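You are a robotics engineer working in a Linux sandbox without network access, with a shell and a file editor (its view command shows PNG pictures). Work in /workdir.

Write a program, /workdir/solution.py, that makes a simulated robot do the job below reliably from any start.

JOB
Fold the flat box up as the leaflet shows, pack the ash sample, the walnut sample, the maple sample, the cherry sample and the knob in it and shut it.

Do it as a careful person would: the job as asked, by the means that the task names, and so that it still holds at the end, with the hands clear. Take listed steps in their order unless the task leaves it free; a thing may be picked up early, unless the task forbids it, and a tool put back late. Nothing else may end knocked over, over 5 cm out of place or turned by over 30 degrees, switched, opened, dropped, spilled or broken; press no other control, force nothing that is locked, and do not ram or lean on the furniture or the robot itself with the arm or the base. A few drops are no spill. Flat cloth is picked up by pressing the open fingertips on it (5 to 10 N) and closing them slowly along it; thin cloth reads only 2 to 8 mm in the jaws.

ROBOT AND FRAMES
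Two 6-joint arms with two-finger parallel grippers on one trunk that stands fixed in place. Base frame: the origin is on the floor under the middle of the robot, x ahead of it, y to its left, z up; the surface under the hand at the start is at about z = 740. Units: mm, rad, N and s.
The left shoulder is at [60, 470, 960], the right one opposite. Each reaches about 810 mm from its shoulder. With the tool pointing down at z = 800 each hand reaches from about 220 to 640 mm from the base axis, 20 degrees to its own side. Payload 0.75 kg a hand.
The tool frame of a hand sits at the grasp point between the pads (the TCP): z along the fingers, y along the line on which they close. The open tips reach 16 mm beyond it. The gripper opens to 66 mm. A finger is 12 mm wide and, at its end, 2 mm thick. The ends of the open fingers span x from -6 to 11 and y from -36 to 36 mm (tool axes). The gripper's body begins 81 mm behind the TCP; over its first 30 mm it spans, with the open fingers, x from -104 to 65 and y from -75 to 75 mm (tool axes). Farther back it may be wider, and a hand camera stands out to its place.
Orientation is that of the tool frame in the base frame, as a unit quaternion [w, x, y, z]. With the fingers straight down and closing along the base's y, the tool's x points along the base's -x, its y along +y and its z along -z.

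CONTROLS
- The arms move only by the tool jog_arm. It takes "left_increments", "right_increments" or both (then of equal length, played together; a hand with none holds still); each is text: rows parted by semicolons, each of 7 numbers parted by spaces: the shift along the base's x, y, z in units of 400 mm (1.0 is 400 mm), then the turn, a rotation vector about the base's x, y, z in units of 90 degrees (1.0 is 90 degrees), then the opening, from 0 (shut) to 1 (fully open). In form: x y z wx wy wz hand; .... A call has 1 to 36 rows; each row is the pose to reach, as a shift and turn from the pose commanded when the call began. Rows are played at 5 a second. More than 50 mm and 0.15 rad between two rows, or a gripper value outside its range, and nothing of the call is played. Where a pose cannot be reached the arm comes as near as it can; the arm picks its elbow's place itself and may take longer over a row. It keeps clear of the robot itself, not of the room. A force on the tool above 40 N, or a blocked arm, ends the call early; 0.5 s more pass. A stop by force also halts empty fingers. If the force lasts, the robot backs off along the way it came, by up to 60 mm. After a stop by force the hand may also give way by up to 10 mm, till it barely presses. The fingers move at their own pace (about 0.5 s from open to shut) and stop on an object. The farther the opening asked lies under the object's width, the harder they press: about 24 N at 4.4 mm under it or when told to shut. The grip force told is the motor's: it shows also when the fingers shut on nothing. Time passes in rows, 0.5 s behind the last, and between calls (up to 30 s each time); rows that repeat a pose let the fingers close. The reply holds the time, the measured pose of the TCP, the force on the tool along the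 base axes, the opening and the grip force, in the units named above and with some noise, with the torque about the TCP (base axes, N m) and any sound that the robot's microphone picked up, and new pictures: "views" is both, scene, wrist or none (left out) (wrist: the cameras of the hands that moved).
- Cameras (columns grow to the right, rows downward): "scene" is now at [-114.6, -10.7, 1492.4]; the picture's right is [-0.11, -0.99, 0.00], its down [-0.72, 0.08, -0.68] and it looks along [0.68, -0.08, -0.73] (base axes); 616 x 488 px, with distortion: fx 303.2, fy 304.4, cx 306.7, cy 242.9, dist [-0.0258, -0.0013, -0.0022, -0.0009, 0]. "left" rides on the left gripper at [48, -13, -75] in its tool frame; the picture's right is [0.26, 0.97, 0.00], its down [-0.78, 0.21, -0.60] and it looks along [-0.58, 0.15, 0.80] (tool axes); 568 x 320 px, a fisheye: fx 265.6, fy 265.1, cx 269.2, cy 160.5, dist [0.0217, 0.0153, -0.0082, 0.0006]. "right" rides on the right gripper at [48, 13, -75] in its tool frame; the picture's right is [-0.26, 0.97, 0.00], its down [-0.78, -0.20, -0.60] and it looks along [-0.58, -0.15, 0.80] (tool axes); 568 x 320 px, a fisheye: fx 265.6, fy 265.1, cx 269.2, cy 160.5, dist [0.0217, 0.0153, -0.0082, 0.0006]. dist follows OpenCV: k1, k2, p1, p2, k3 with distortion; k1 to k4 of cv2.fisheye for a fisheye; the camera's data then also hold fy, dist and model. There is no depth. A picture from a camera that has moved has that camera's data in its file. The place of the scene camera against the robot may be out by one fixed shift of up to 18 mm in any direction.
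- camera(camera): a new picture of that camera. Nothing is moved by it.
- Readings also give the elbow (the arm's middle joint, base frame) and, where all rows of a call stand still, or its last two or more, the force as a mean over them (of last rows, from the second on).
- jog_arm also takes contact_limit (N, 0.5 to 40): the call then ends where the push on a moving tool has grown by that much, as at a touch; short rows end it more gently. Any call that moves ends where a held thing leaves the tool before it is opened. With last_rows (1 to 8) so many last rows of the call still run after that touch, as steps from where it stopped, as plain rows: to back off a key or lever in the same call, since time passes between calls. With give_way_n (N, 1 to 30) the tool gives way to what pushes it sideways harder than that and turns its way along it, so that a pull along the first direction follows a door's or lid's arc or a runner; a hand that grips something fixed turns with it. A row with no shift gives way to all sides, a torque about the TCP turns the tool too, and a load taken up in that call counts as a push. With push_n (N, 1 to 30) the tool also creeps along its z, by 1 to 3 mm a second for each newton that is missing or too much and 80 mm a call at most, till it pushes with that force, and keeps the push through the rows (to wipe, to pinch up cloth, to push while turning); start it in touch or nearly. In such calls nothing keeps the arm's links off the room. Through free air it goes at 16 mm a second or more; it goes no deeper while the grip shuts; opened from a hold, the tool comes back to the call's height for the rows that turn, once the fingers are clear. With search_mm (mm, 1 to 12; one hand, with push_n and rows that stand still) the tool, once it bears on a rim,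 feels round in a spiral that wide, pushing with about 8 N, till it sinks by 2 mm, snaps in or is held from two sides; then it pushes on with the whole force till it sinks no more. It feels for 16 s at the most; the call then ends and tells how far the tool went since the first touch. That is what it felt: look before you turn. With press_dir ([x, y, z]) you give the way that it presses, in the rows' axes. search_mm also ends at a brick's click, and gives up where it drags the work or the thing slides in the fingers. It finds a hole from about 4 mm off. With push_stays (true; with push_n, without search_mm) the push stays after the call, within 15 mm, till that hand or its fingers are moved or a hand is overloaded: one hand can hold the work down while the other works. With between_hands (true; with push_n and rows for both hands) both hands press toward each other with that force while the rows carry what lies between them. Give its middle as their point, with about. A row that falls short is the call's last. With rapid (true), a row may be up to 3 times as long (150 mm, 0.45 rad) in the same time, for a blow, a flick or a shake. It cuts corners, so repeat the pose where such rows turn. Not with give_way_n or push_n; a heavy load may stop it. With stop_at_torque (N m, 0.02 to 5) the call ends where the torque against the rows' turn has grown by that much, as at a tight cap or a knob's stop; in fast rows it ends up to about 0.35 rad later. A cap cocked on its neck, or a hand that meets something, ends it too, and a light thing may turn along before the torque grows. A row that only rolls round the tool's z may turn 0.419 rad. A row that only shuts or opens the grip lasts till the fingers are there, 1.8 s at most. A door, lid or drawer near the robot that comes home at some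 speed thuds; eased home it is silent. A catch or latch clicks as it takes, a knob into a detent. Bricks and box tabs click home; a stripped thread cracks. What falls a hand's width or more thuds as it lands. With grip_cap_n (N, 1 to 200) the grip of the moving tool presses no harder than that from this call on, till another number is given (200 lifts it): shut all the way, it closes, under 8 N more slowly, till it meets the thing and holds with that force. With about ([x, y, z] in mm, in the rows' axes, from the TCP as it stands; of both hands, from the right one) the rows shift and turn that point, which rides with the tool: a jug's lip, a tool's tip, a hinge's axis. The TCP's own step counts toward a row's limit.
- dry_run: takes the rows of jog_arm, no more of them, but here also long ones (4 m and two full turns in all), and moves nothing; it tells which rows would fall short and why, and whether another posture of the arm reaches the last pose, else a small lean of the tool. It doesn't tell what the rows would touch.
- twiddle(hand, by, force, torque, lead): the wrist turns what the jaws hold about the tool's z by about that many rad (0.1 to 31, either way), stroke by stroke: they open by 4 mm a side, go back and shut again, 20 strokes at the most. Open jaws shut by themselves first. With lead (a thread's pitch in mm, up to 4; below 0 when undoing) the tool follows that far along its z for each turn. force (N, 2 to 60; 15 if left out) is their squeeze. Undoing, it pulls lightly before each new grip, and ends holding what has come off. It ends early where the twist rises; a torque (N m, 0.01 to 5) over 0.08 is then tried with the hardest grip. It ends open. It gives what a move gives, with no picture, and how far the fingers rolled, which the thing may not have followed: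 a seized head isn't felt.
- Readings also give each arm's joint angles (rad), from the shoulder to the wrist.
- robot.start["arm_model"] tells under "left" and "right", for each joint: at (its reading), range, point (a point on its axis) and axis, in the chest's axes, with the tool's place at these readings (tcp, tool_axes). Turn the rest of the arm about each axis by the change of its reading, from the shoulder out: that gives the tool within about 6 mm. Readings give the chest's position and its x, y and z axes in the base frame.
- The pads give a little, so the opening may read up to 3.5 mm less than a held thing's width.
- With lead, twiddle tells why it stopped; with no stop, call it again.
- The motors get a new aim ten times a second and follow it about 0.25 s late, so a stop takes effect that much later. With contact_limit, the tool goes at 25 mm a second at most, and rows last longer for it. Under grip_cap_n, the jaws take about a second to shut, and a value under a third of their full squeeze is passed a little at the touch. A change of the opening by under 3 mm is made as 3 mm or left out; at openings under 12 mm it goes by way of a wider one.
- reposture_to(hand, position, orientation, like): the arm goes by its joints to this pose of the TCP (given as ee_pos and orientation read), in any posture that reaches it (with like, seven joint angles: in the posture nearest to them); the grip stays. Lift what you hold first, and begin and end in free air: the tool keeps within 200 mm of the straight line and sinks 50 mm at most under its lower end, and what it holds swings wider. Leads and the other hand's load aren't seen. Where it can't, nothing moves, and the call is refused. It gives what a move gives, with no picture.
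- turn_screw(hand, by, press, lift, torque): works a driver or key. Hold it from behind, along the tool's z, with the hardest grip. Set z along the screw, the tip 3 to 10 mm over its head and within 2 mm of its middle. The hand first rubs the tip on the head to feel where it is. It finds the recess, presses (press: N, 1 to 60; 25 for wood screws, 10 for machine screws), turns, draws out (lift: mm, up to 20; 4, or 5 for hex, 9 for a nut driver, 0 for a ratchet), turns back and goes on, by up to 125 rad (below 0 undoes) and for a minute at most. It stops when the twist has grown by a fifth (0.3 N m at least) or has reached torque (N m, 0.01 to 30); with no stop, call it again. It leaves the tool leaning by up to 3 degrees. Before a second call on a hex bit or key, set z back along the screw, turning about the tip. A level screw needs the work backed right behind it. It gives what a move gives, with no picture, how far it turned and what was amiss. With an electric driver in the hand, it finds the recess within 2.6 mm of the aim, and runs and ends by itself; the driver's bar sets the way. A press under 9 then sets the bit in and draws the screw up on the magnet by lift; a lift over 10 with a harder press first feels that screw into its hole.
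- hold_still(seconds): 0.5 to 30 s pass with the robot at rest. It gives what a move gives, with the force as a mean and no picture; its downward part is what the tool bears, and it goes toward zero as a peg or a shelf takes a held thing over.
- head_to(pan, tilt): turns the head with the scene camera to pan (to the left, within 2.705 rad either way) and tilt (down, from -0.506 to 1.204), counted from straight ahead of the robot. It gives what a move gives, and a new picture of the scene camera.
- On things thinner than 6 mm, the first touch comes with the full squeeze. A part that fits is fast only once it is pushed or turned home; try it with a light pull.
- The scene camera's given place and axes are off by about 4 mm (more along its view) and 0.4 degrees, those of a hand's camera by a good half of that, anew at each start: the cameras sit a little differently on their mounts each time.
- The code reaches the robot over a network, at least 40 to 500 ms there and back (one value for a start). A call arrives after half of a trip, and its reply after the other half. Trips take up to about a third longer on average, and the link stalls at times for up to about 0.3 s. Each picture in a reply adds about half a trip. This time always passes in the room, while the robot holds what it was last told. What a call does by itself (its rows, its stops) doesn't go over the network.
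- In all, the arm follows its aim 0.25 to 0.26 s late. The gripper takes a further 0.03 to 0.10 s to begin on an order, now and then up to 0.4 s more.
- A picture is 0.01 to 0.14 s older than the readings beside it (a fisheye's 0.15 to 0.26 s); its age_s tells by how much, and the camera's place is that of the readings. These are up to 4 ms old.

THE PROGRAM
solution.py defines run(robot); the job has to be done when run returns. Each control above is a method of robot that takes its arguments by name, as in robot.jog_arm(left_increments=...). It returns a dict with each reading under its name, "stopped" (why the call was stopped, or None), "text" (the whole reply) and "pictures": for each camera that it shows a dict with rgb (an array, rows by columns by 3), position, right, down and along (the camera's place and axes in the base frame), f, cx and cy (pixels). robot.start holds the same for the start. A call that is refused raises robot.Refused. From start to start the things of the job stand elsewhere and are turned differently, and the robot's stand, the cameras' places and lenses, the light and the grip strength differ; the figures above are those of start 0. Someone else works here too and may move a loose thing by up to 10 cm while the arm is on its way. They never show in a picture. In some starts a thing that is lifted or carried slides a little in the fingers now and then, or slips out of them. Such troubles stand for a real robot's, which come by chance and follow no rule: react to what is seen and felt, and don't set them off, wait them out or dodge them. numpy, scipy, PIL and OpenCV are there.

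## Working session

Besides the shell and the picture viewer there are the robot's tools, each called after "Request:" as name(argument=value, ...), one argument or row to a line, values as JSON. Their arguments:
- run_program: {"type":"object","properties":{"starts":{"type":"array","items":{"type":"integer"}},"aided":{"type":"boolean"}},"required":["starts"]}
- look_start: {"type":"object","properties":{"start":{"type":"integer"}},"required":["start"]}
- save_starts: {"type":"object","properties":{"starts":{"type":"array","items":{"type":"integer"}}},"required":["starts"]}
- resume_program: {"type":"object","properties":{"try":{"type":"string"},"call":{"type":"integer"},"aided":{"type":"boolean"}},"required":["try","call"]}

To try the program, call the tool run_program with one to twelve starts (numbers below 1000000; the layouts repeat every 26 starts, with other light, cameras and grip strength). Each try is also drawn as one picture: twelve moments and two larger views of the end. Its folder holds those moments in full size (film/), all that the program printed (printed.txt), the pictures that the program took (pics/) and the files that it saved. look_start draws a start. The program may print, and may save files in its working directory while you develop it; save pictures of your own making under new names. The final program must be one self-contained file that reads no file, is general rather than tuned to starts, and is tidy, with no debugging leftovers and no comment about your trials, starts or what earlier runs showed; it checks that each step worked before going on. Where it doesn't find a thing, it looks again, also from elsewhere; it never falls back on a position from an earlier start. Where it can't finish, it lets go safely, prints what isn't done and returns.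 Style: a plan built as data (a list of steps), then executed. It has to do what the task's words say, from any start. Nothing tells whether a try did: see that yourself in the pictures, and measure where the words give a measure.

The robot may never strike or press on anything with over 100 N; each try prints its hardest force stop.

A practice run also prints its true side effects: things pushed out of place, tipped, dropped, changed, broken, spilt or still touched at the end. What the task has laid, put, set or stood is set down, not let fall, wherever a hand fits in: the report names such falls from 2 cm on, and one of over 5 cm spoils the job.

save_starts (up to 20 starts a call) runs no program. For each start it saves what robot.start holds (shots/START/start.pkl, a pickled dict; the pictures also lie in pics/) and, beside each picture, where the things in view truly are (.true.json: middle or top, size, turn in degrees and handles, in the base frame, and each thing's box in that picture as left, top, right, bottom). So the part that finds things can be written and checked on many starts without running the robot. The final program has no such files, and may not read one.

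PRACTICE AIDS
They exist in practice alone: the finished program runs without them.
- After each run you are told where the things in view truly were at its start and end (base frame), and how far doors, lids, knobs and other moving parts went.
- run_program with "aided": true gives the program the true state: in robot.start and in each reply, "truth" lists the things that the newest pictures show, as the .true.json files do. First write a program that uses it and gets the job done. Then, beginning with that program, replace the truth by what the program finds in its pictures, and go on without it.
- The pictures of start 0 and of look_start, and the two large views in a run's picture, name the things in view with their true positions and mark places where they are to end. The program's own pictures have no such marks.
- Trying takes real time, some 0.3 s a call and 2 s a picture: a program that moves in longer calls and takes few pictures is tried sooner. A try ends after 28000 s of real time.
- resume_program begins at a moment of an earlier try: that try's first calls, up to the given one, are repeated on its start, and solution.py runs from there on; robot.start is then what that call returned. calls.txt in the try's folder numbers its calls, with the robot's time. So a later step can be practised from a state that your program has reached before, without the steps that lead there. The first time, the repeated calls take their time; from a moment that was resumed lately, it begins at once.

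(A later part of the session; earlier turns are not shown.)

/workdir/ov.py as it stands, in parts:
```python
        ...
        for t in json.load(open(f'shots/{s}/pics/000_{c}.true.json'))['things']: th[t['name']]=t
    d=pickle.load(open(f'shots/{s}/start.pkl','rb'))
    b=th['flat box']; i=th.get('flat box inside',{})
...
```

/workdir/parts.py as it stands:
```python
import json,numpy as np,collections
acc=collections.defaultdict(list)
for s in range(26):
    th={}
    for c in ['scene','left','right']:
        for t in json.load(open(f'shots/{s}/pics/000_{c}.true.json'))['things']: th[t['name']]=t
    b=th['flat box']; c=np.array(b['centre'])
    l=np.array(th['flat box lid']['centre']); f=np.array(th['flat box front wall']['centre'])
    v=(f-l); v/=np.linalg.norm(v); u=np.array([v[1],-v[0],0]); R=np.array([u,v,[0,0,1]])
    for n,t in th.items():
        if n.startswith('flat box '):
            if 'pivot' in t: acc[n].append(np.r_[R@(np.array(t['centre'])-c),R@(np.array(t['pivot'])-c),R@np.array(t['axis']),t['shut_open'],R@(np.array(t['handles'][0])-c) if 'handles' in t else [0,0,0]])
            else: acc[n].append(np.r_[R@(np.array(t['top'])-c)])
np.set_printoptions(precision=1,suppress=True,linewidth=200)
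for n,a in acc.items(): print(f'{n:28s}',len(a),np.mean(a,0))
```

View /tmp/a.png

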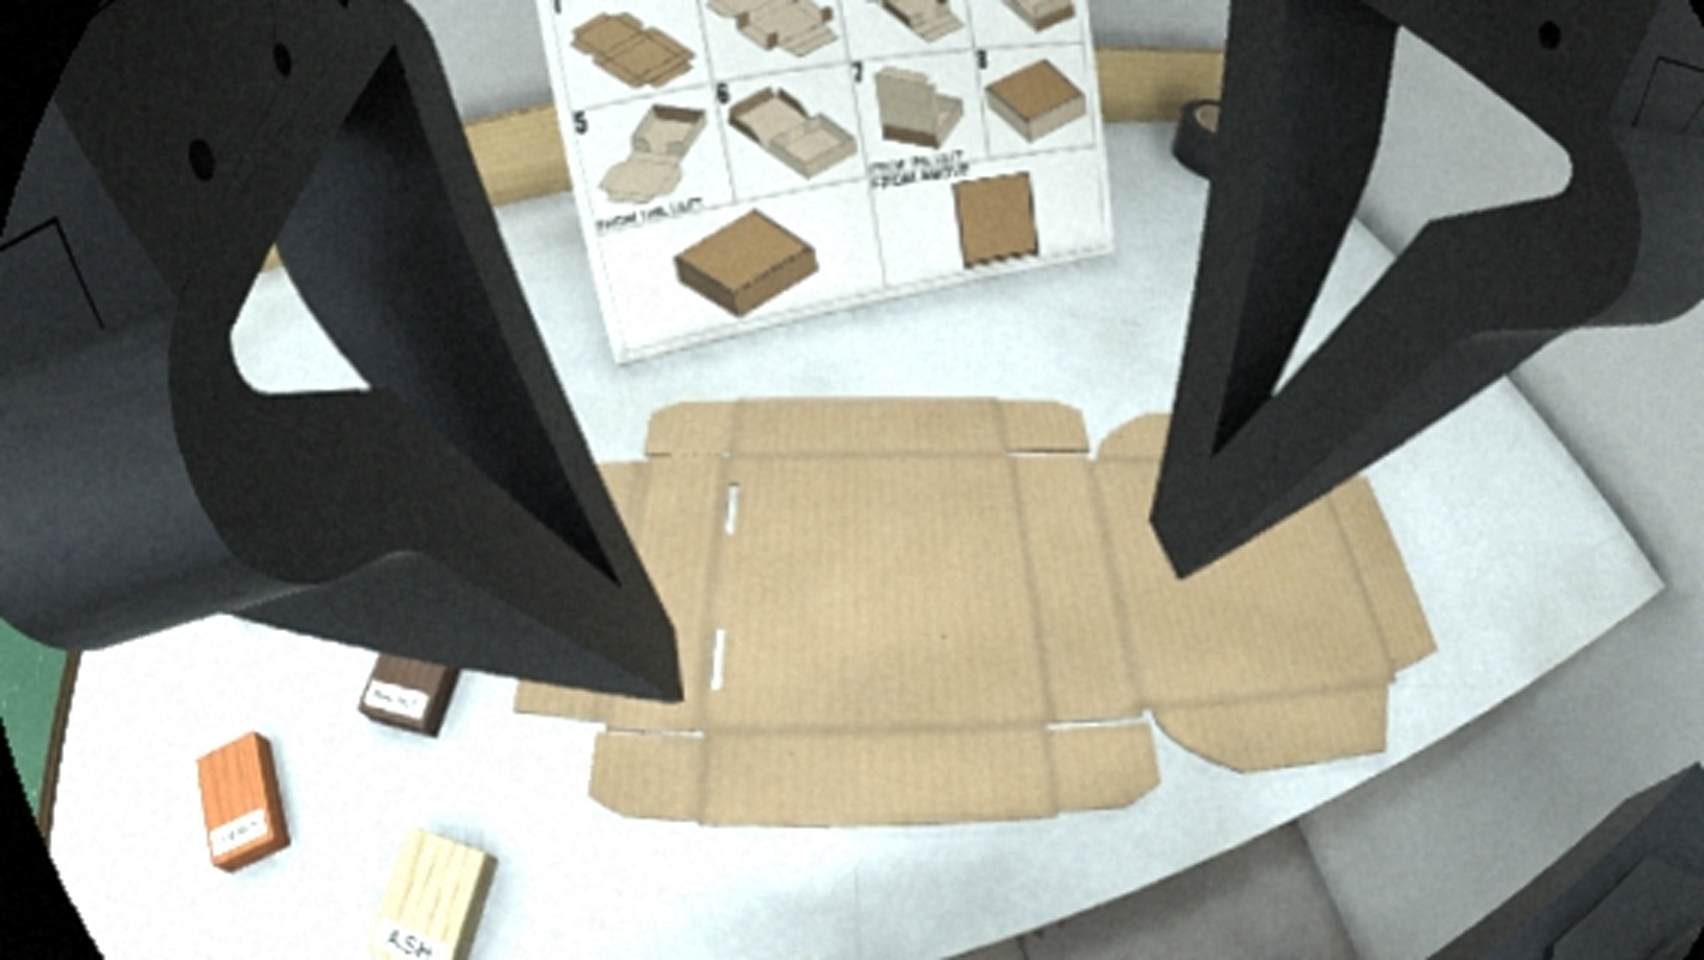

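```bash
cd /workdir; sed -i "s/    b=th\['flat box'\]; c=/    if 'flat box lid' not in th or 'flat box front wall' not in th: continue\n    b=th['flat box']; c=/" parts.py; python3 parts.py
cat > lib0.py <<'E'
import numpy as np, cv2, pickle, json
from scipy.spatial.transform import Rotation as Rot
np.set_printoptions(precision=1,suppress=True,linewidth=200)
def unit(v): v=np.asarray(v,float); return v/np.linalg.norm(v)
def q2R(q): return Rot.from_quat([q[1],q[2],q[3],q[0]]).as_matrix()
def frame(z,y):
    z=unit(z); y=np.asarray(y,float); y=unit(y-z*(y@z)); return np.column_stack([np.cross(y,z),y,z])
def rays(pic,px):
    K=np.array([[pic['f'],0,pic['cx']],[0,pic['fy'],pic['cy']],[0,0,1.]]); px=np.asarray(px,float).reshape(-1,1,2)
    d=np.asarray(pic['dist'],float)
    n=(cv2.fisheye.undistortPoints(px,K,d) if pic['model']=='fisheye' else cv2.undistortPoints(px,K,d)).reshape(-1,2)
    return n[:,:1]*pic['right']+n[:,1:]*pic['down']+pic['along']
def on_plane(pic,px,z):
    r=rays(pic,px); p=np.asarray(pic['position']); return p+r*((z-p[2])/r[:,2:])
def project(pic,P):
    P=np.asarray(P,float).reshape(-1,3)-pic['position']
    x,y,z=P@pic['right'],P@pic['down'],P@pic['along']; d=pic['dist']
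    if pic['model']=='fisheye':
        r=np.hypot(x,y)+1e-9; t=np.arctan2(r,z); t2=t*t
        s=t*(1+t2*(d[0]+t2*(d[1]+t2*(d[2]+t2*d[3]))))/r; a,b=x*s,y*s
    else:
        x,y=x/z,y/z; r2=x*x+y*y; k=1+r2*(d[0]+r2*(d[1]+r2*d[4]))
        a=x*k+2*d[2]*x*y+d[3]*(r2+2*x*x); b=y*k+d[2]*(r2+2*y*y)+2*d[3]*x*y
    return np.column_stack([a*pic['f']+pic['cx'],b*pic['fy']+pic['cy']])
class Bot:
    def __init__(s,robot):
        s.r=robot; s.last=robot.start
        s.cmd={h:[np.array(robot.start[h+'_ee_pos'],float),q2R(robot.start[h+'_orientation']),robot.start[h+'_finger_gap']/66] for h in('left','right')}
    def pos(s,h): return np.array(s.last[h+'_ee_pos'],float)
    def R(s,h): return q2R(s.last[h+'_orientation'])
    def go(s,left=None,right=None,step=40,turn=0.13,hold=0,**kw):
        tg={h:t for h,t in(('left',left),('right',right)) if t is not None}
        n=1
        for h,t in tg.items():
            p0,R0,g0=s.cmd[h]
            t=[p0 if t[0] is None else np.asarray(t[0],float),R0 if t[1] is None else t[1],g0 if t[2] is None else t[2]]; tg[h]=t
            n=max(n,int(np.ceil(np.linalg.norm(t[0]-p0)/step)),int(np.ceil(Rot.from_matrix(t[1]@R0.T).magnitude()/turn)))
        paths={}
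        for h,t in tg.items():
            p0,R0,g0=s.cmd[h]; w=Rot.from_matrix(t[1]@R0.T).as_rotvec()
            paths[h]=[(p0+(t[0]-p0)*k/n,Rot.from_rotvec(w*k/n).as_matrix()@R0,t[2]) for k in list(range(1,n+1))+[n]*hold]
        return s.play(paths,**kw)
    def play(s,paths,**kw):
        n=len(next(iter(paths.values())))
        for i in range(0,n,36):
            a=dict(kw)
            if i+36<n: a.pop('views',None)
            for h,pa in paths.items():
                p0,R0,_=s.cmd[h]
                a[h+'_increments']='; '.join(' '.join('%.5f'%v for v in [*((p-p0)/400),*(Rot.from_matrix(R@R0.T).as_rotvec()/(np.pi/2)),g]) for p,R,g in pa[i:i+36])
                s.cmd[h]=list(pa[i:i+36][-1])
            s.last=s.r.jog_arm(**a)
            if s.last['stopped']:
                print('STOPPED',s.last['stopped']); break
        return s.last
    def show(s,tag=''):
        for h in('left','right'):
            e=Rot.from_matrix(s.R(h)@s.cmd[h][1].T).as_rotvec()*57.3
            print(tag,h,'t',s.last['time'],'cmd',s.cmd[h][0],'err',s.pos(h)-s.cmd[h][0],'rot',e,'F',s.last[h+'_contact_force'],'gap',s.last[h+'_finger_gap'],'q',s.last[h+'_joint angles'])
E
python3 -c "
from lib0 import *
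d=pickle.load(open('shots/0/start.pkl','rb'))
print(on_plane(d['pictures']['scene'],[[300,220],[411,214],[570,301],[150,345],[490,175]],740))
p=d['pictures']['right']
print(on_plane(p,[[568-617/3,320-362/3],[568-1112/3,320-252/3]],740))
"
cat > e1.py <<'E'
def run(robot):
    b=Bot(robot)
    out=[]
    def snap(c):
        r=robot.camera(camera=c); out.append(r['pictures'][c]); return r
    # camera looks along +x, slightly down
    for k,(p,tilt) in enumerate([((560,-210,940),35),((640,-170,890),35),((650,-280,890),35),((620,-170,840),38),((640,-280,840),38)]):
        t=np.radians(tilt)
        R=frame([np.sin(t),0,-np.cos(t)],[0,1,0])
        r=b.go(right=(p,R,1),hold=2,views='wrist'); b.show()
        if k==0: print(r['text'], r.keys())
    R=frame([0,0,-1],[0,1,0])
    b.go(right=((400,-200,950),R,1),hold=2,views='both'); b.show()
    print(b.last['truth'])
E
cat lib0.py e1.py > solution.py
```

```text
flat box inside              3 [-0.2 -1.6  2. ]
flat box right side          3 [-117.     0.2    0.   -91.5   -0.1    0.     0.     1.     0.    90.     0.     0.     0.     0. ]
flat box right front ear     3 [-117.   117.6    0.  -117.6   88.1    0.     1.    -0.     0.    90.     0.  -112.8  140.3    0. ]
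flat box right back ear      3 [-117.  -116.6    0.  -117.9  -87.9    0.    -1.     0.     0.    90.     0.  -112.8 -138.6    0. ]
flat box front wall          3 [  0.1 117.4   0.    0.2  91.7   0.    1.   -0.    0.   90.    0.    0.    0.    0. ]
flat box back wall           3 [  -0.2 -117.     0.     0.2  -91.4    0.    -1.     0.     0.    90.     0.     0.     0.     0. ]
flat box wall top            2 [  0.  146.4   0.    0.2 142.5   0.    1.    0.    0.   90.    0.    0.    0.    0. ]
flat box right lid wing      3 [-107.1 -232.6    0.   -87.2 -229.5    0.     0.     1.     0.    90.     0.  -122.3 -244.2    0. ]
flat box inner wall          1 [ -0.3 174.6   0.    0.  149.9   0.    1.    0.    0.   90.    0.   -0.7 192.1   0. ]
flat box lid                 3 [   0.1 -229.5    0.    -0.2 -142.8    0.    -1.     0.     0.    90.     0.     0.     0.     0. ]
flat box left side           2 [117.1  -0.2   0.   91.5  -0.4   0.   -0.   -1.    0.   90.    0.    0.    0.    0. ]
flat box left back ear       1 [ 117.2 -117.5    0.   117.9  -88.6    0.    -1.     0.     0.    90.     0.   107.3 -139.2    0. ]
[[ 703.2  -79.9  740. ]
 [ 688.7 -496.6  740. ]
 [ 264.  -835.   740. ]
 [ 271.1  356.1  740. ]
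 [ 895.6 -931.7  740. ]]
[[ 691.8  -68.2  740. ]
 [ 727.1 -472.8  740. ]]
```

```bash
cd /workdir; cat > e1.py <<'E'
def run(robot):
    b=Bot(robot)
    for k,(p,tilt) in enumerate([((520,-270,920),35),((660,-150,900),35),((660,-260,900),35),((660,-370,900),35),((660,-370,840),38),((660,-260,840),38),((660,-150,840),38)]):
        t=np.radians(tilt)
        R=frame([np.sin(t),0,-np.cos(t)],[0,1,0])
        r=b.go(right=(p,R,1),hold=3,views='wrist'); b.show()
        if k==0: print(r['text'], r.keys())
    R=frame([0,0,-1],[0,1,0])
    b.go(right=((400,-200,950),R,1),hold=3,views='both'); b.show()
    b.go(right=((250,-500,1000),R,1),left=((250,400,1000),R,1),hold=3,views='both'); b.show()
    print(b.last['truth'])
E
cat lib0.py e1.py > solution.py
```

```text
(no output)
```

Request:
run_program(
  starts=[0],
  aided=true,
)

```text
start 0: the program ran to its end; ended at 23 s after 9 calls; force stops 0; side effects: none; picture: runs/003_start0/film.png
truly, at the start (base frame, mm): flat box middle [487.0, -220.0, 741.0], turned 165.0 degrees; ash sample middle [352.0, 46.0, 749.0], turned -116.0 degrees; flat box inside top [486.0, -221.0, 743.0], turned 165.0 degrees; walnut sample middle [488.0, 50.0, 749.0], turned -113.0 degrees; maple sample middle [623.0, 78.0, 749.0], turned -93.0 degrees; cherry sample middle [423.0, 172.0, 749.0], turned -74.0 degrees; knob middle [562.0, 181.0, 754.0], turned -76.0 degrees; flat box right side middle [374.0, -190.0, 741.0], turned to 0.0 degrees (shut 90.0, open 0.0); flat box right front ear middle [403.0, -77.0, 741.0], turned to -0.0 degrees (shut 90.0, open 0.0); flat box right back ear middle [344.0, -303.0, 741.0], turned to 0.0 degrees (shut 90.0, open 0.0); flat box front wall middle [517.0,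 -106.0, 741.0], turned to -0.0 degrees (shut 90.0, open 0.0); flat box back wall middle [457.0, -333.0, 741.0], turned to -0.0 degrees (shut 90.0, open 0.0); flat box wall top middle [524.0, -78.0, 741.0], turned to -0.0 degrees (shut 90.0, open 0.0); flat box right lid wing middle [325.0, -418.0, 741.0], turned to 0.0 degrees (shut 90.0, open 0.0); flat box inner wall middle [531.0, -51.0, 741.0], turned to -0.0 degrees (shut 90.0, open 0.0); flat box lid middle [429.0, -442.0, 741.0], turned to 0.0 degrees (shut 90.0, open 0.0)
truly, at the end (base frame, mm): flat box middle [487.0, -220.0, 741.0], turned 165.0 degrees; ash sample middle [352.0, 46.0, 749.0], turned -116.0 degrees; flat box inside top [486.0, -221.0, 743.0], turned 165.0 degrees; walnut sample middle [488.0, 50.0, 749.0], turned -113.0 degrees; maple sample middle [623.0, 78.0, 749.0], turned -93.0 degrees; cherry sample middle [423.0, 172.0, 749.0], turned -74.0 degrees; knob middle [562.0, 181.0, 754.0], turned -76.0 degrees; flat box right lid wing middle [325.0, -418.0, 741.0], turned to 0.0 degrees (shut 90.0, open 0.0); flat box lid flap middle [402.0, -546.0, 741.0], turned to 0.0 degrees (shut 90.0, open 0.0); flat box lid middle [429.0, -442.0, 741.0], turned to 0.0 degrees (shut 90.0, open 0.0); flat box right back ear middle [344.0, -303.0, 741.0], turned to 0.0 degrees (shut 90.0, open 0.0); flat box back wall middle [457.0, -333.0, 741.0], turned to -0.0 degrees (shut 90.0, open 0.0); flat box left lid wing middle [532.0, -472.0, 741.0], turned to 0.0 degrees (shut 90.0, open 0.0); flat box right side middle [374.0, -190.0, 741.0], turned to 0.0 degrees (shut 90.0, open 0.0); flat box left back ear middle [571.0, -362.0, 741.0], turned to 0.0 degrees (shut 90.0, open 0.0)
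truly, parts that move: flat box right side turns from 90 (shut) to 0 (open) degrees: 0 at the start, 0 to 0 on the way, 0 at the end; flat box right front ear turns from 90 (shut) to 0 (open) degrees: -0 at the start, -0 to -0 on the way, -0 at the end; flat box right back ear turns from 90 (shut) to 0 (open) degrees: 0 at the start, 0 to 0 on the way, 0 at the end; flat box front wall turns from 90 (shut) to 0 (open) degrees: -0 at the start, -0 to -0 on the way, -0 at the end; flat box back wall turns from 90 (shut) to 0 (open) degrees: -0 at the start, -0 to -0 on the way, -0 at the end; flat box wall top turns from 90 (shut) to 0 (open) degrees: -0 at the start, -0 to -0 on the way, -0 at the end; flat box right lid wing turns from 90 (shut) to 0 (open) degrees: 0 at the start, 0 to 0 on the way, 0 at the end; flat box inner wall turns from 90 (shut) to 0 (open) degrees: -0 at the start, -0 to -0 on the way, -0 at the end
ilt': 0, 'foot_top_z': [740.0, 743.0]}, {'name': 'ash sample', 'centre': [352.0, 46.0, 749.0], 'size': [48.0, 70.0, 18.0], 'yaw': -116.0, 'tilt': 0, 'foot_top_z': [740.0, 758.0]}, {'name': 'flat box inside', 'top': [486.0, -221.0, 743.0], 'size': [156.0, 146.0], 'yaw': 165.0}, {'name': 'walnut sample', 'centre': [488.0, 50.0, 749.0], 'size': [48.0, 70.0, 18.0], 'yaw': -113.0, 'tilt': 0, 'foot_top_z': [740.0, 758.0]}, {'name': 'maple sample', 'centre': [623.0, 78.0, 749.0], 'size': [48.0, 70.0, 18.0], 'yaw': -93.0, 'tilt': 0, 'foot_top_z': [740.0, 758.0]}, {'name': 'cherry sample', 'centre': [423.0, 172.0, 749.0], 'size': [48.0, 70.0, 18.0], 'yaw': -74.0, 'tilt': 0, 'foot_top_z': [740.0, 758.0]}, {'name': 'knob', 'centre': [562.0, 181.0, 754.0], 'size': [34.0, 34.0, 27.0], 'yaw': -76.0, 'tilt': 0, 'foot_top_z': [740.0, 767.0]}, {'name': 'flat box right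 lid wing', 'centre': [325.0, -418.0, 741.0], 'handles': [[307.0, -425.0, 741.0]], 'moves': 'turns', 'axis': [0.25, 0.97, 0.0], 'pivot': [345.0, -420.0, 741.0], 'now': 0.0, 'shut_open': [90.0, 0.0]}, {'name': 'flat box lid flap', 'centre': [402.0, -546.0, 741.0], 'handles': [[398.0, -559.0, 741.0]], 'moves': 'turns', 'axis': [-0.97, 0.25, 0.0], 'pivot': [407.0, -525.0, 741.0], 'now': 0.0, 'shut_open': [90.0, 0.0]}, {'name': 'flat box lid', 'centre': [429.0, -442.0, 741.0], 'moves': 'turns', 'axis': [-0.97, 0.25, 0.0], 'pivot': [451.0, -358.0, 741.0], 'now': 0.0, 'shut_open': [90.0, 0.0]}, {'name': 'flat box right back ear', 'centre': [344.0, -303.0, 741.0], 'handles': [[343.0, -325.0, 741.0]], 'moves': 'turns', 'axis': [-0.97, 0.25, 0.0], 'pivot': [351.0, -275.0, 741.0], 'now': 0.0, 'shut_open': [90.0, 0.0]}, {'name': 'flat box back wall', 'centre': [457.0, -333.0, 741.0], 'moves': 'turns', 'axis': [-0.97, 0.25, 0.0], 'pivot': [464.0, -308.0, 741.0], 'now': -0.0, 'shut_open': [90.0, 0.0]}, {'name': 'flat box left lid wing', 'centre': [532.0, -472.0, 741.0], 'handles': [[543.0, -487.0, 741.0]], 'moves': 'turns', 'axis': [-0.25, -0.97, 0.0], 'pivot': [513.0, -464.0, 741.0], 'now': 0.0, 'shut_open': [90.0, 0.0]}, {'name': 'flat box right side', 'centre': [374.0, -190.0, 741.0], 'moves': 'turns', 'axis': [0.25, 0.97, 0.0], 'pivot': [398.0, -197.0, 741.0], 'now': 0.0, 'shut_open': [90.0, 0.0]}, {'name': 'flat box left back ear', 'centre': [571.0, -362.0, 741.0], 'handles': [[555.0, -381.0, 741.0]], 'moves': 'turns', 'axis': [-0.97, 0.25, 0.0], 'pivot': [579.0, -335.0, 741.0], 'now': 0.0, 'shut_open': [90.0, 0.0]}]
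```

```bash
cd /workdir; ls -R runs/003_start0; cut -c1-400 runs/003_start0/printed.txt; cat runs/003_start0/calls.txt | cut -c1-200; python3 -c "
import cv2,glob,numpy as np
fs=sorted(glob.glob('runs/003_start0/pics/*right.png'))
ims=[cv2.resize(cv2.imread(f)[::-1,::-1],None,fx=1.6,fy=1.6,interpolation=cv2.INTER_CUBIC) for f in fs]
print(fs)
cv2.imwrite('/tmp/a.png',np.vstack([np.hstack(ims[i:i+2]) for i in (0,2,4,6)]))"
```

```text
runs/003_start0:
calls.txt
film
film.png
pics
printed.txt
solution.py

runs/003_start0/film:
00_0s.png
01_0s.png
02_5s.png
03_5s.png
04_12s.png
05_12s.png
06_19s.png
07_19s.png
08_22s.png
09_22s.png
10_23s.png
11_23s.png

runs/003_start0/pics:
000_left.json
000_left.png
000_right.json
000_right.png
000_scene.json
000_scene.png
001_right.json
001_right.png
002_right.json
002_right.png
004_right.json
004_right.png
005_right.json
005_right.png
006_right.json
006_right.png
008_right.json
008_right.png
009_right.json
009_right.png
010_right.json
010_right.png
010_scene.json
010_scene.png
011_left.json
011_left.png
011_right.json
011_right.png
011_scene.json
011_scene.png
 left t 2.7 cmd [ 272.2   97.1 1053.6] err [ 0.3 -0.2  0. ] rot [0. 0. 0.] F [1.0, -0.8, 1.1] gap 66.0 q [1.052, 0.258, 0.0, 1.251, 0.0, 1.655, 1.049]
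 right t 2.7 cmd [ 520. -270.  920.] err [-3.9  1.1  1.7] rot [ 0.6 -0.2  0.7] F [0.6, 0.6, 1.8] gap 66.0 q [0.525, 0.26, 0.0, 1.834, -0.541, 0.562, 0.906]
time: 2.7
left_ee_pos: [272.5, 96.9, 1053.6]
left_orientation: [-0.005, 0.002, 1.0, 0.01]
left_contact_force: [1.0, -0.8, 1.1]
left_mean force: [0.96, -0.92, 0.54]
left_ft_torque: [0.0, 0.03, -0.04]
left_finger_gap: 66.0
left_finger_force: 0.2
left_joint angles: [1.052, 0.258, 0.0, 1.251, 0.0, 1.655, 1.049]
left_elbow: [126.2, 353.1, 1235.2]
right_ee_pos: [516.1, -268.9, 921.7]
right_orientation: [0.302, -0.004, 0.953, 0.007]
right_contact_force: [0.6, 0.6, 1.8]
right_mean force: [0.59, -0.06, 1.33]
right_ft_torque: [-0.06, 0.04, 0.0]
right_finger_gap: 66.0
right_finger_force: 0.0
right_joint angles: [0.525, 0.26, 0.0, 1.834, -0.541, 0.562, 0.906]
right_elbow: [175.9, -402.9, 1235.2]
right joints allow a turn about the tool's z of: [2.094, -3.84]
chest position: [-0.1, -0.2, 960.0]
chest axes: [[1.0, 0.0, 0.0], [0.0, 1.0, 0.0], [0.0, 0.0, 1.0]]
head pan, tilt: [-0.115, 0.817] dict_keys(['stopped', 'text', 'time', 'left_ee_pos', 'left_orientation', 'left_contact_force', 'left_mean force', 'left_ft_torque', 'left_finger_gap', 'left_finger_force', 'left_joint angles', 'left_elbow', 'right_ee_pos', 'right_orientation', 'right_contact_force', 'right_mean force', 'right_ft_torque', 'right_finger_gap', 'right_finger_force', 'right_joint angles'
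 left t 5.2 cmd [ 272.2   97.1 1053.6] err [ 0.4 -0.1  0. ] rot [-0.  -0.1 -0. ] F [0.5, -1.7, 1.1] gap 66.0 q [1.052, 0.258, 0.0, 1.251, 0.0, 1.655, 1.049]
 right t 5.2 cmd [ 660. -150.  900.] err [-1.8 -6.4 -7.8] rot [ 0.3  0.7 -0.3] F [-7.4, -4.9, -0.5] gap 66.0 q [0.572, 0.953, 0.0, 0.709, -0.372, 0.991, 0.705]
 left t 7.3 cmd [ 272.2   97.1 1053.6] err [ 0.4 -0.1  0. ] rot [-0.  -0.1 -0. ] F [1.7, -1.7, 0.3] gap 66.0 q [1.052, 0.258, 0.0, 1.251, 0.0, 1.655, 1.049]
 right t 7.3 cmd [ 660. -260.  900.] err [ -3.2  -2.6 -17.4] rot [-0.2  1.4 -0.1] F [6.2, 3.4, -0.3] gap 66.0 q [0.403, 0.73, 0.0, 1.162, -0.335, 0.731, 0.593]
 left t 9.5 cmd [ 272.2   97.1 1053.6] err [ 0.4 -0.1  0. ] rot [-0.  -0.1 -0. ] F [0.2, -0.7, 0.3] gap 66.0 q [1.052, 0.258, 0.0, 1.251, 0.0, 1.655, 1.049]
 right t 9.5 cmd [ 660. -370.  900.] err [ -2.9   0.6 -15. ] rot [0.5 1.4 0. ] F [5.8, 1.6, -1.3] gap 66.0 q [0.201, 0.614, 0.0, 1.367, -0.188, 0.592, 0.33]
 left t 11.5 cmd [ 272.2   97.1 1053.6] err [ 0.4 -0.1  0. ] rot [-0.  -0.1 -0. ] F [1.1, -1.8, 0.2] gap 66.0 q [1.052, 0.258, 0.0, 1.251, 0.0, 1.655, 1.049]
 right t 11.5 cmd [ 660. -370.  840.] err [-1.9  0.7  1.4] rot [ 0.7 -0.1  0.8] F [1.7, 0.4, 1.1] gap 66.0 q [0.202, 0.665, 0.0, 1.473, -0.302, 0.365, 0.438]
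 left t 13.7 cmd [ 272.2   97.1 1053.6] err [ 0.4 -0.1  0. ] rot [-0.  -0.1 -0. ] F [2.0, -1.2, 0.2] gap 66.0 q [1.052, 0.258, 0.0, 1.251, 0.0, 1.655, 1.049]
 right t 13.7 cmd [ 660. -260.  840.] err [-8.2 -1.8 -5. ] rot [-0.   0.6  0.8] F [-4.2, -2.2, 1.3] gap 66.0 q [0.414, 0.761, 0.0, 1.306, -0.499, 0.517, 0.766]
 left t 15.8 cmd [ 272.2   97.1 1053.6] err [ 0.4 -0.1  0. ] rot [-0.  -0.1 -0. ] F [0.8, -1.7, -0.4] gap 66.0 q [1.052, 0.258, 0.0, 1.251, 0.0, 1.655, 1.049]
 right t 15.8 cmd [ 660. -150.  840.] err [-6.9 -2.6 -5.8] rot [-0.4  0.6  0.8] F [-5.6, -4.5, -0.2] gap 66.0 q [0.592, 0.97, 0.0, 0.897, -0.503, 0.771, 0.848]
 left t 18.9 cmd [ 272.2   97.1 1053.6] err [ 0.4 -0.1  0. ] rot [-0.  -0.1 -0. ] F [0.8, -1.3, 0.5] gap 66.0 q [1.052, 0.258, 0.0, 1.251, 0.0, 1.655, 1.049]
 right t 18.9 cmd [ 400. -200.  950.] err [ 0.  -2.  -3.7] rot [-0.2  0.2 -0.6] F [3.5, 3.4, -0.2] gap 66.0 q [0.668, 0.3, 0.0, 1.55, 0.0, 1.297, 0.677]
 left t 22.4 cmd [ 250.  400. 1000.] err [-1.1 -1.   5.7] rot [-0.9  0.2  0.1] F [2.5, -0.9, 0.6] gap 66.0 q [0.344, -0.511, 0.0, 2.234, 0.016, 1.417, 0.342]
 right t 22.4 cmd [ 250. -500. 1000.] err [0.6 0.8 4.3] rot [ 0.9 -0.5  0. ] F [1.9, 0.2, 1.5] gap 66.0 q [-0.169, -0.546, 0.0, 2.262, 0.016, 1.422, -0.173]
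[{'name': 'flat box', 'centre': [487.0, -220.0, 741.0], 'size': [183.0, 183.0, 3.0], 'yaw': 165.0, 'tilt': 0, 'foot_top_z': [740.0, 743.0]}, {'name': 'ash sample', 'centre': [352.0, 46.0, 749.0], 'size': [48.0, 70.0, 18.0], 'yaw': -116.0, 'tilt': 0, 'foot_top_z': [740.0, 758.0]}, {'name': 'flat box inside', 'top': [486.0, -221.0, 743.0], 'size': [156.0, 146.0], 'yaw': 165.0}, {'name': 'walnut samp
1 2.7 s jog_arm
2 5.2 s jog_arm
3 7.3 s jog_arm
4 9.5 s jog_arm
5 11.5 s jog_arm
6 13.7 s jog_arm
7 15.8 s jog_arm
8 18.9 s jog_arm
9 22.4 s jog_arm
['runs/003_start0/pics/000_right.png', 'runs/003_start0/pics/001_right.png', 'runs/003_start0/pics/002_right.png', 'runs/003_start0/pics/004_right.png', 'runs/003_start0/pics/005_right.png', 'runs/003_start0/pics/006_right.png', 'runs/003_start0/pics/008_right.png', 'runs/003_start0/pics/009_right.png', 'runs/003_start0/pics/010_right.png', 'runs/003_start0/pics/011_right.png']
```

View /tmp/a.png

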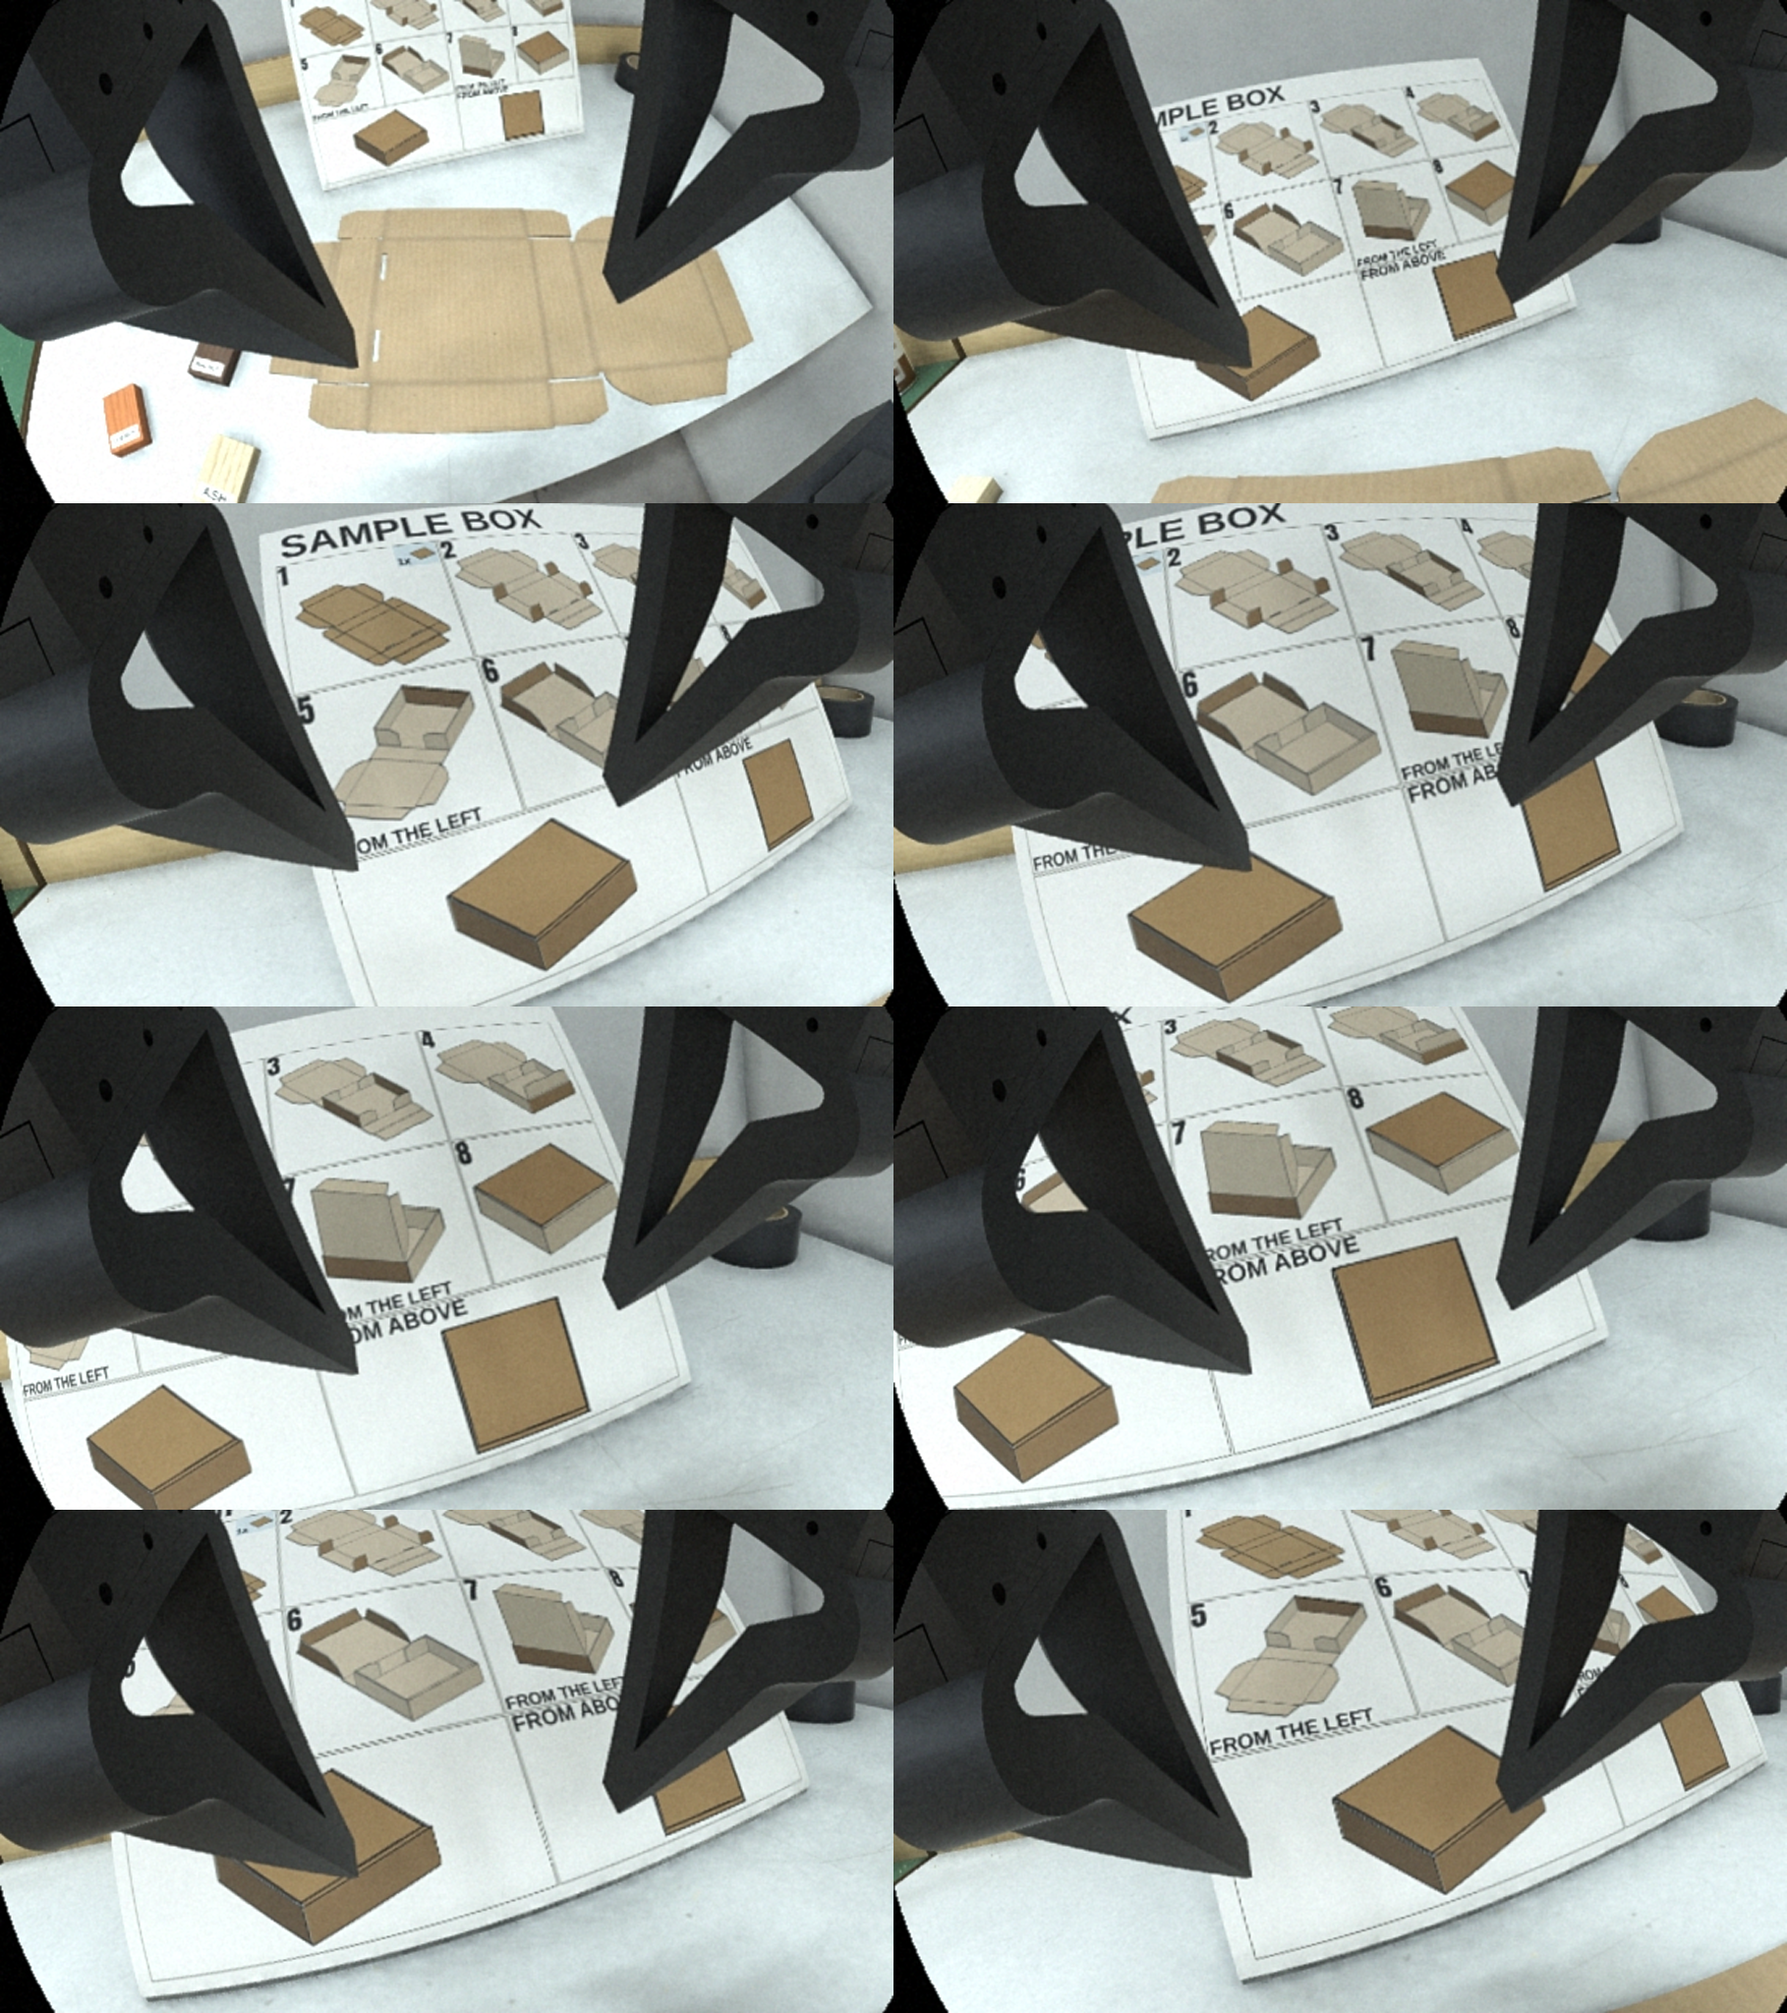

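View /workdir/runs/003_start0/film.png

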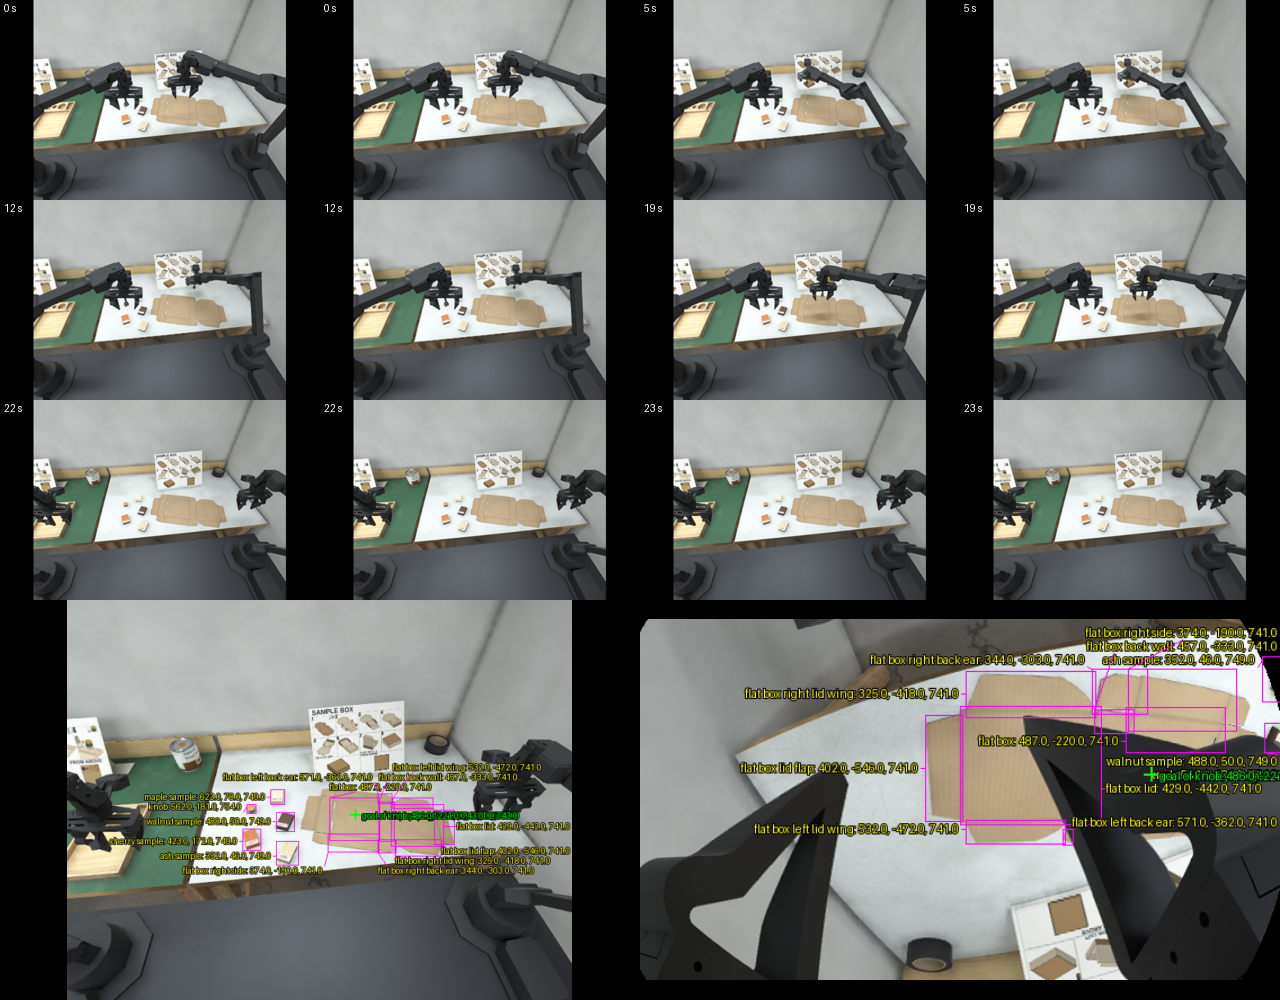

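```bash
cd /workdir; cat > top.py <<'E'
from lib0 import *
def topview(pic,z=740,x=(100,1000),y=(-900,500),res=3):
    xs=np.arange(x[1],x[0],-res); ys=np.arange(y[1],y[0],-res)
    X,Y=np.meshgrid(xs,ys,indexing='ij')
    uv=project(pic,np.c_[X.ravel(),Y.ravel(),np.full(X.size,z)]).reshape(*X.shape,2).astype(np.float32)
    return cv2.remap(pic['rgb'],uv[...,0],uv[...,1],cv2.INTER_CUBIC)
if __name__=='__main__':
    ims=[]
    for s in range(26):
        d=pickle.load(open(f'shots/{s}/start.pkl','rb'))
        im=topview(d['pictures']['scene'],res=3.5)
        im=np.clip(im*(200/np.percentile(im,90)),0,255).astype(np.uint8)
        for x in (300,500,700): cv2.line(im,(0,int((1000-x)/3.5)),(399,int((1000-x)/3.5)),(255,0,0),1)
        for y in (300,0,-300): cv2.line(im,(int((500-y)/3.5),0),(int((500-y)/3.5),299),(255,0,0),1)
        cv2.putText(im,str(s),(5,20),0,.7,(255,255,0),2)
        ims.append(im)
    ims+=[ims[0]*0]*4
    cv2.imwrite('/tmp/a.png',np.vstack([np.hstack(ims[i:i+5]) for i in range(0,30,5)])[...,::-1])
E
python3 top.py
```

```text
(no output)
```

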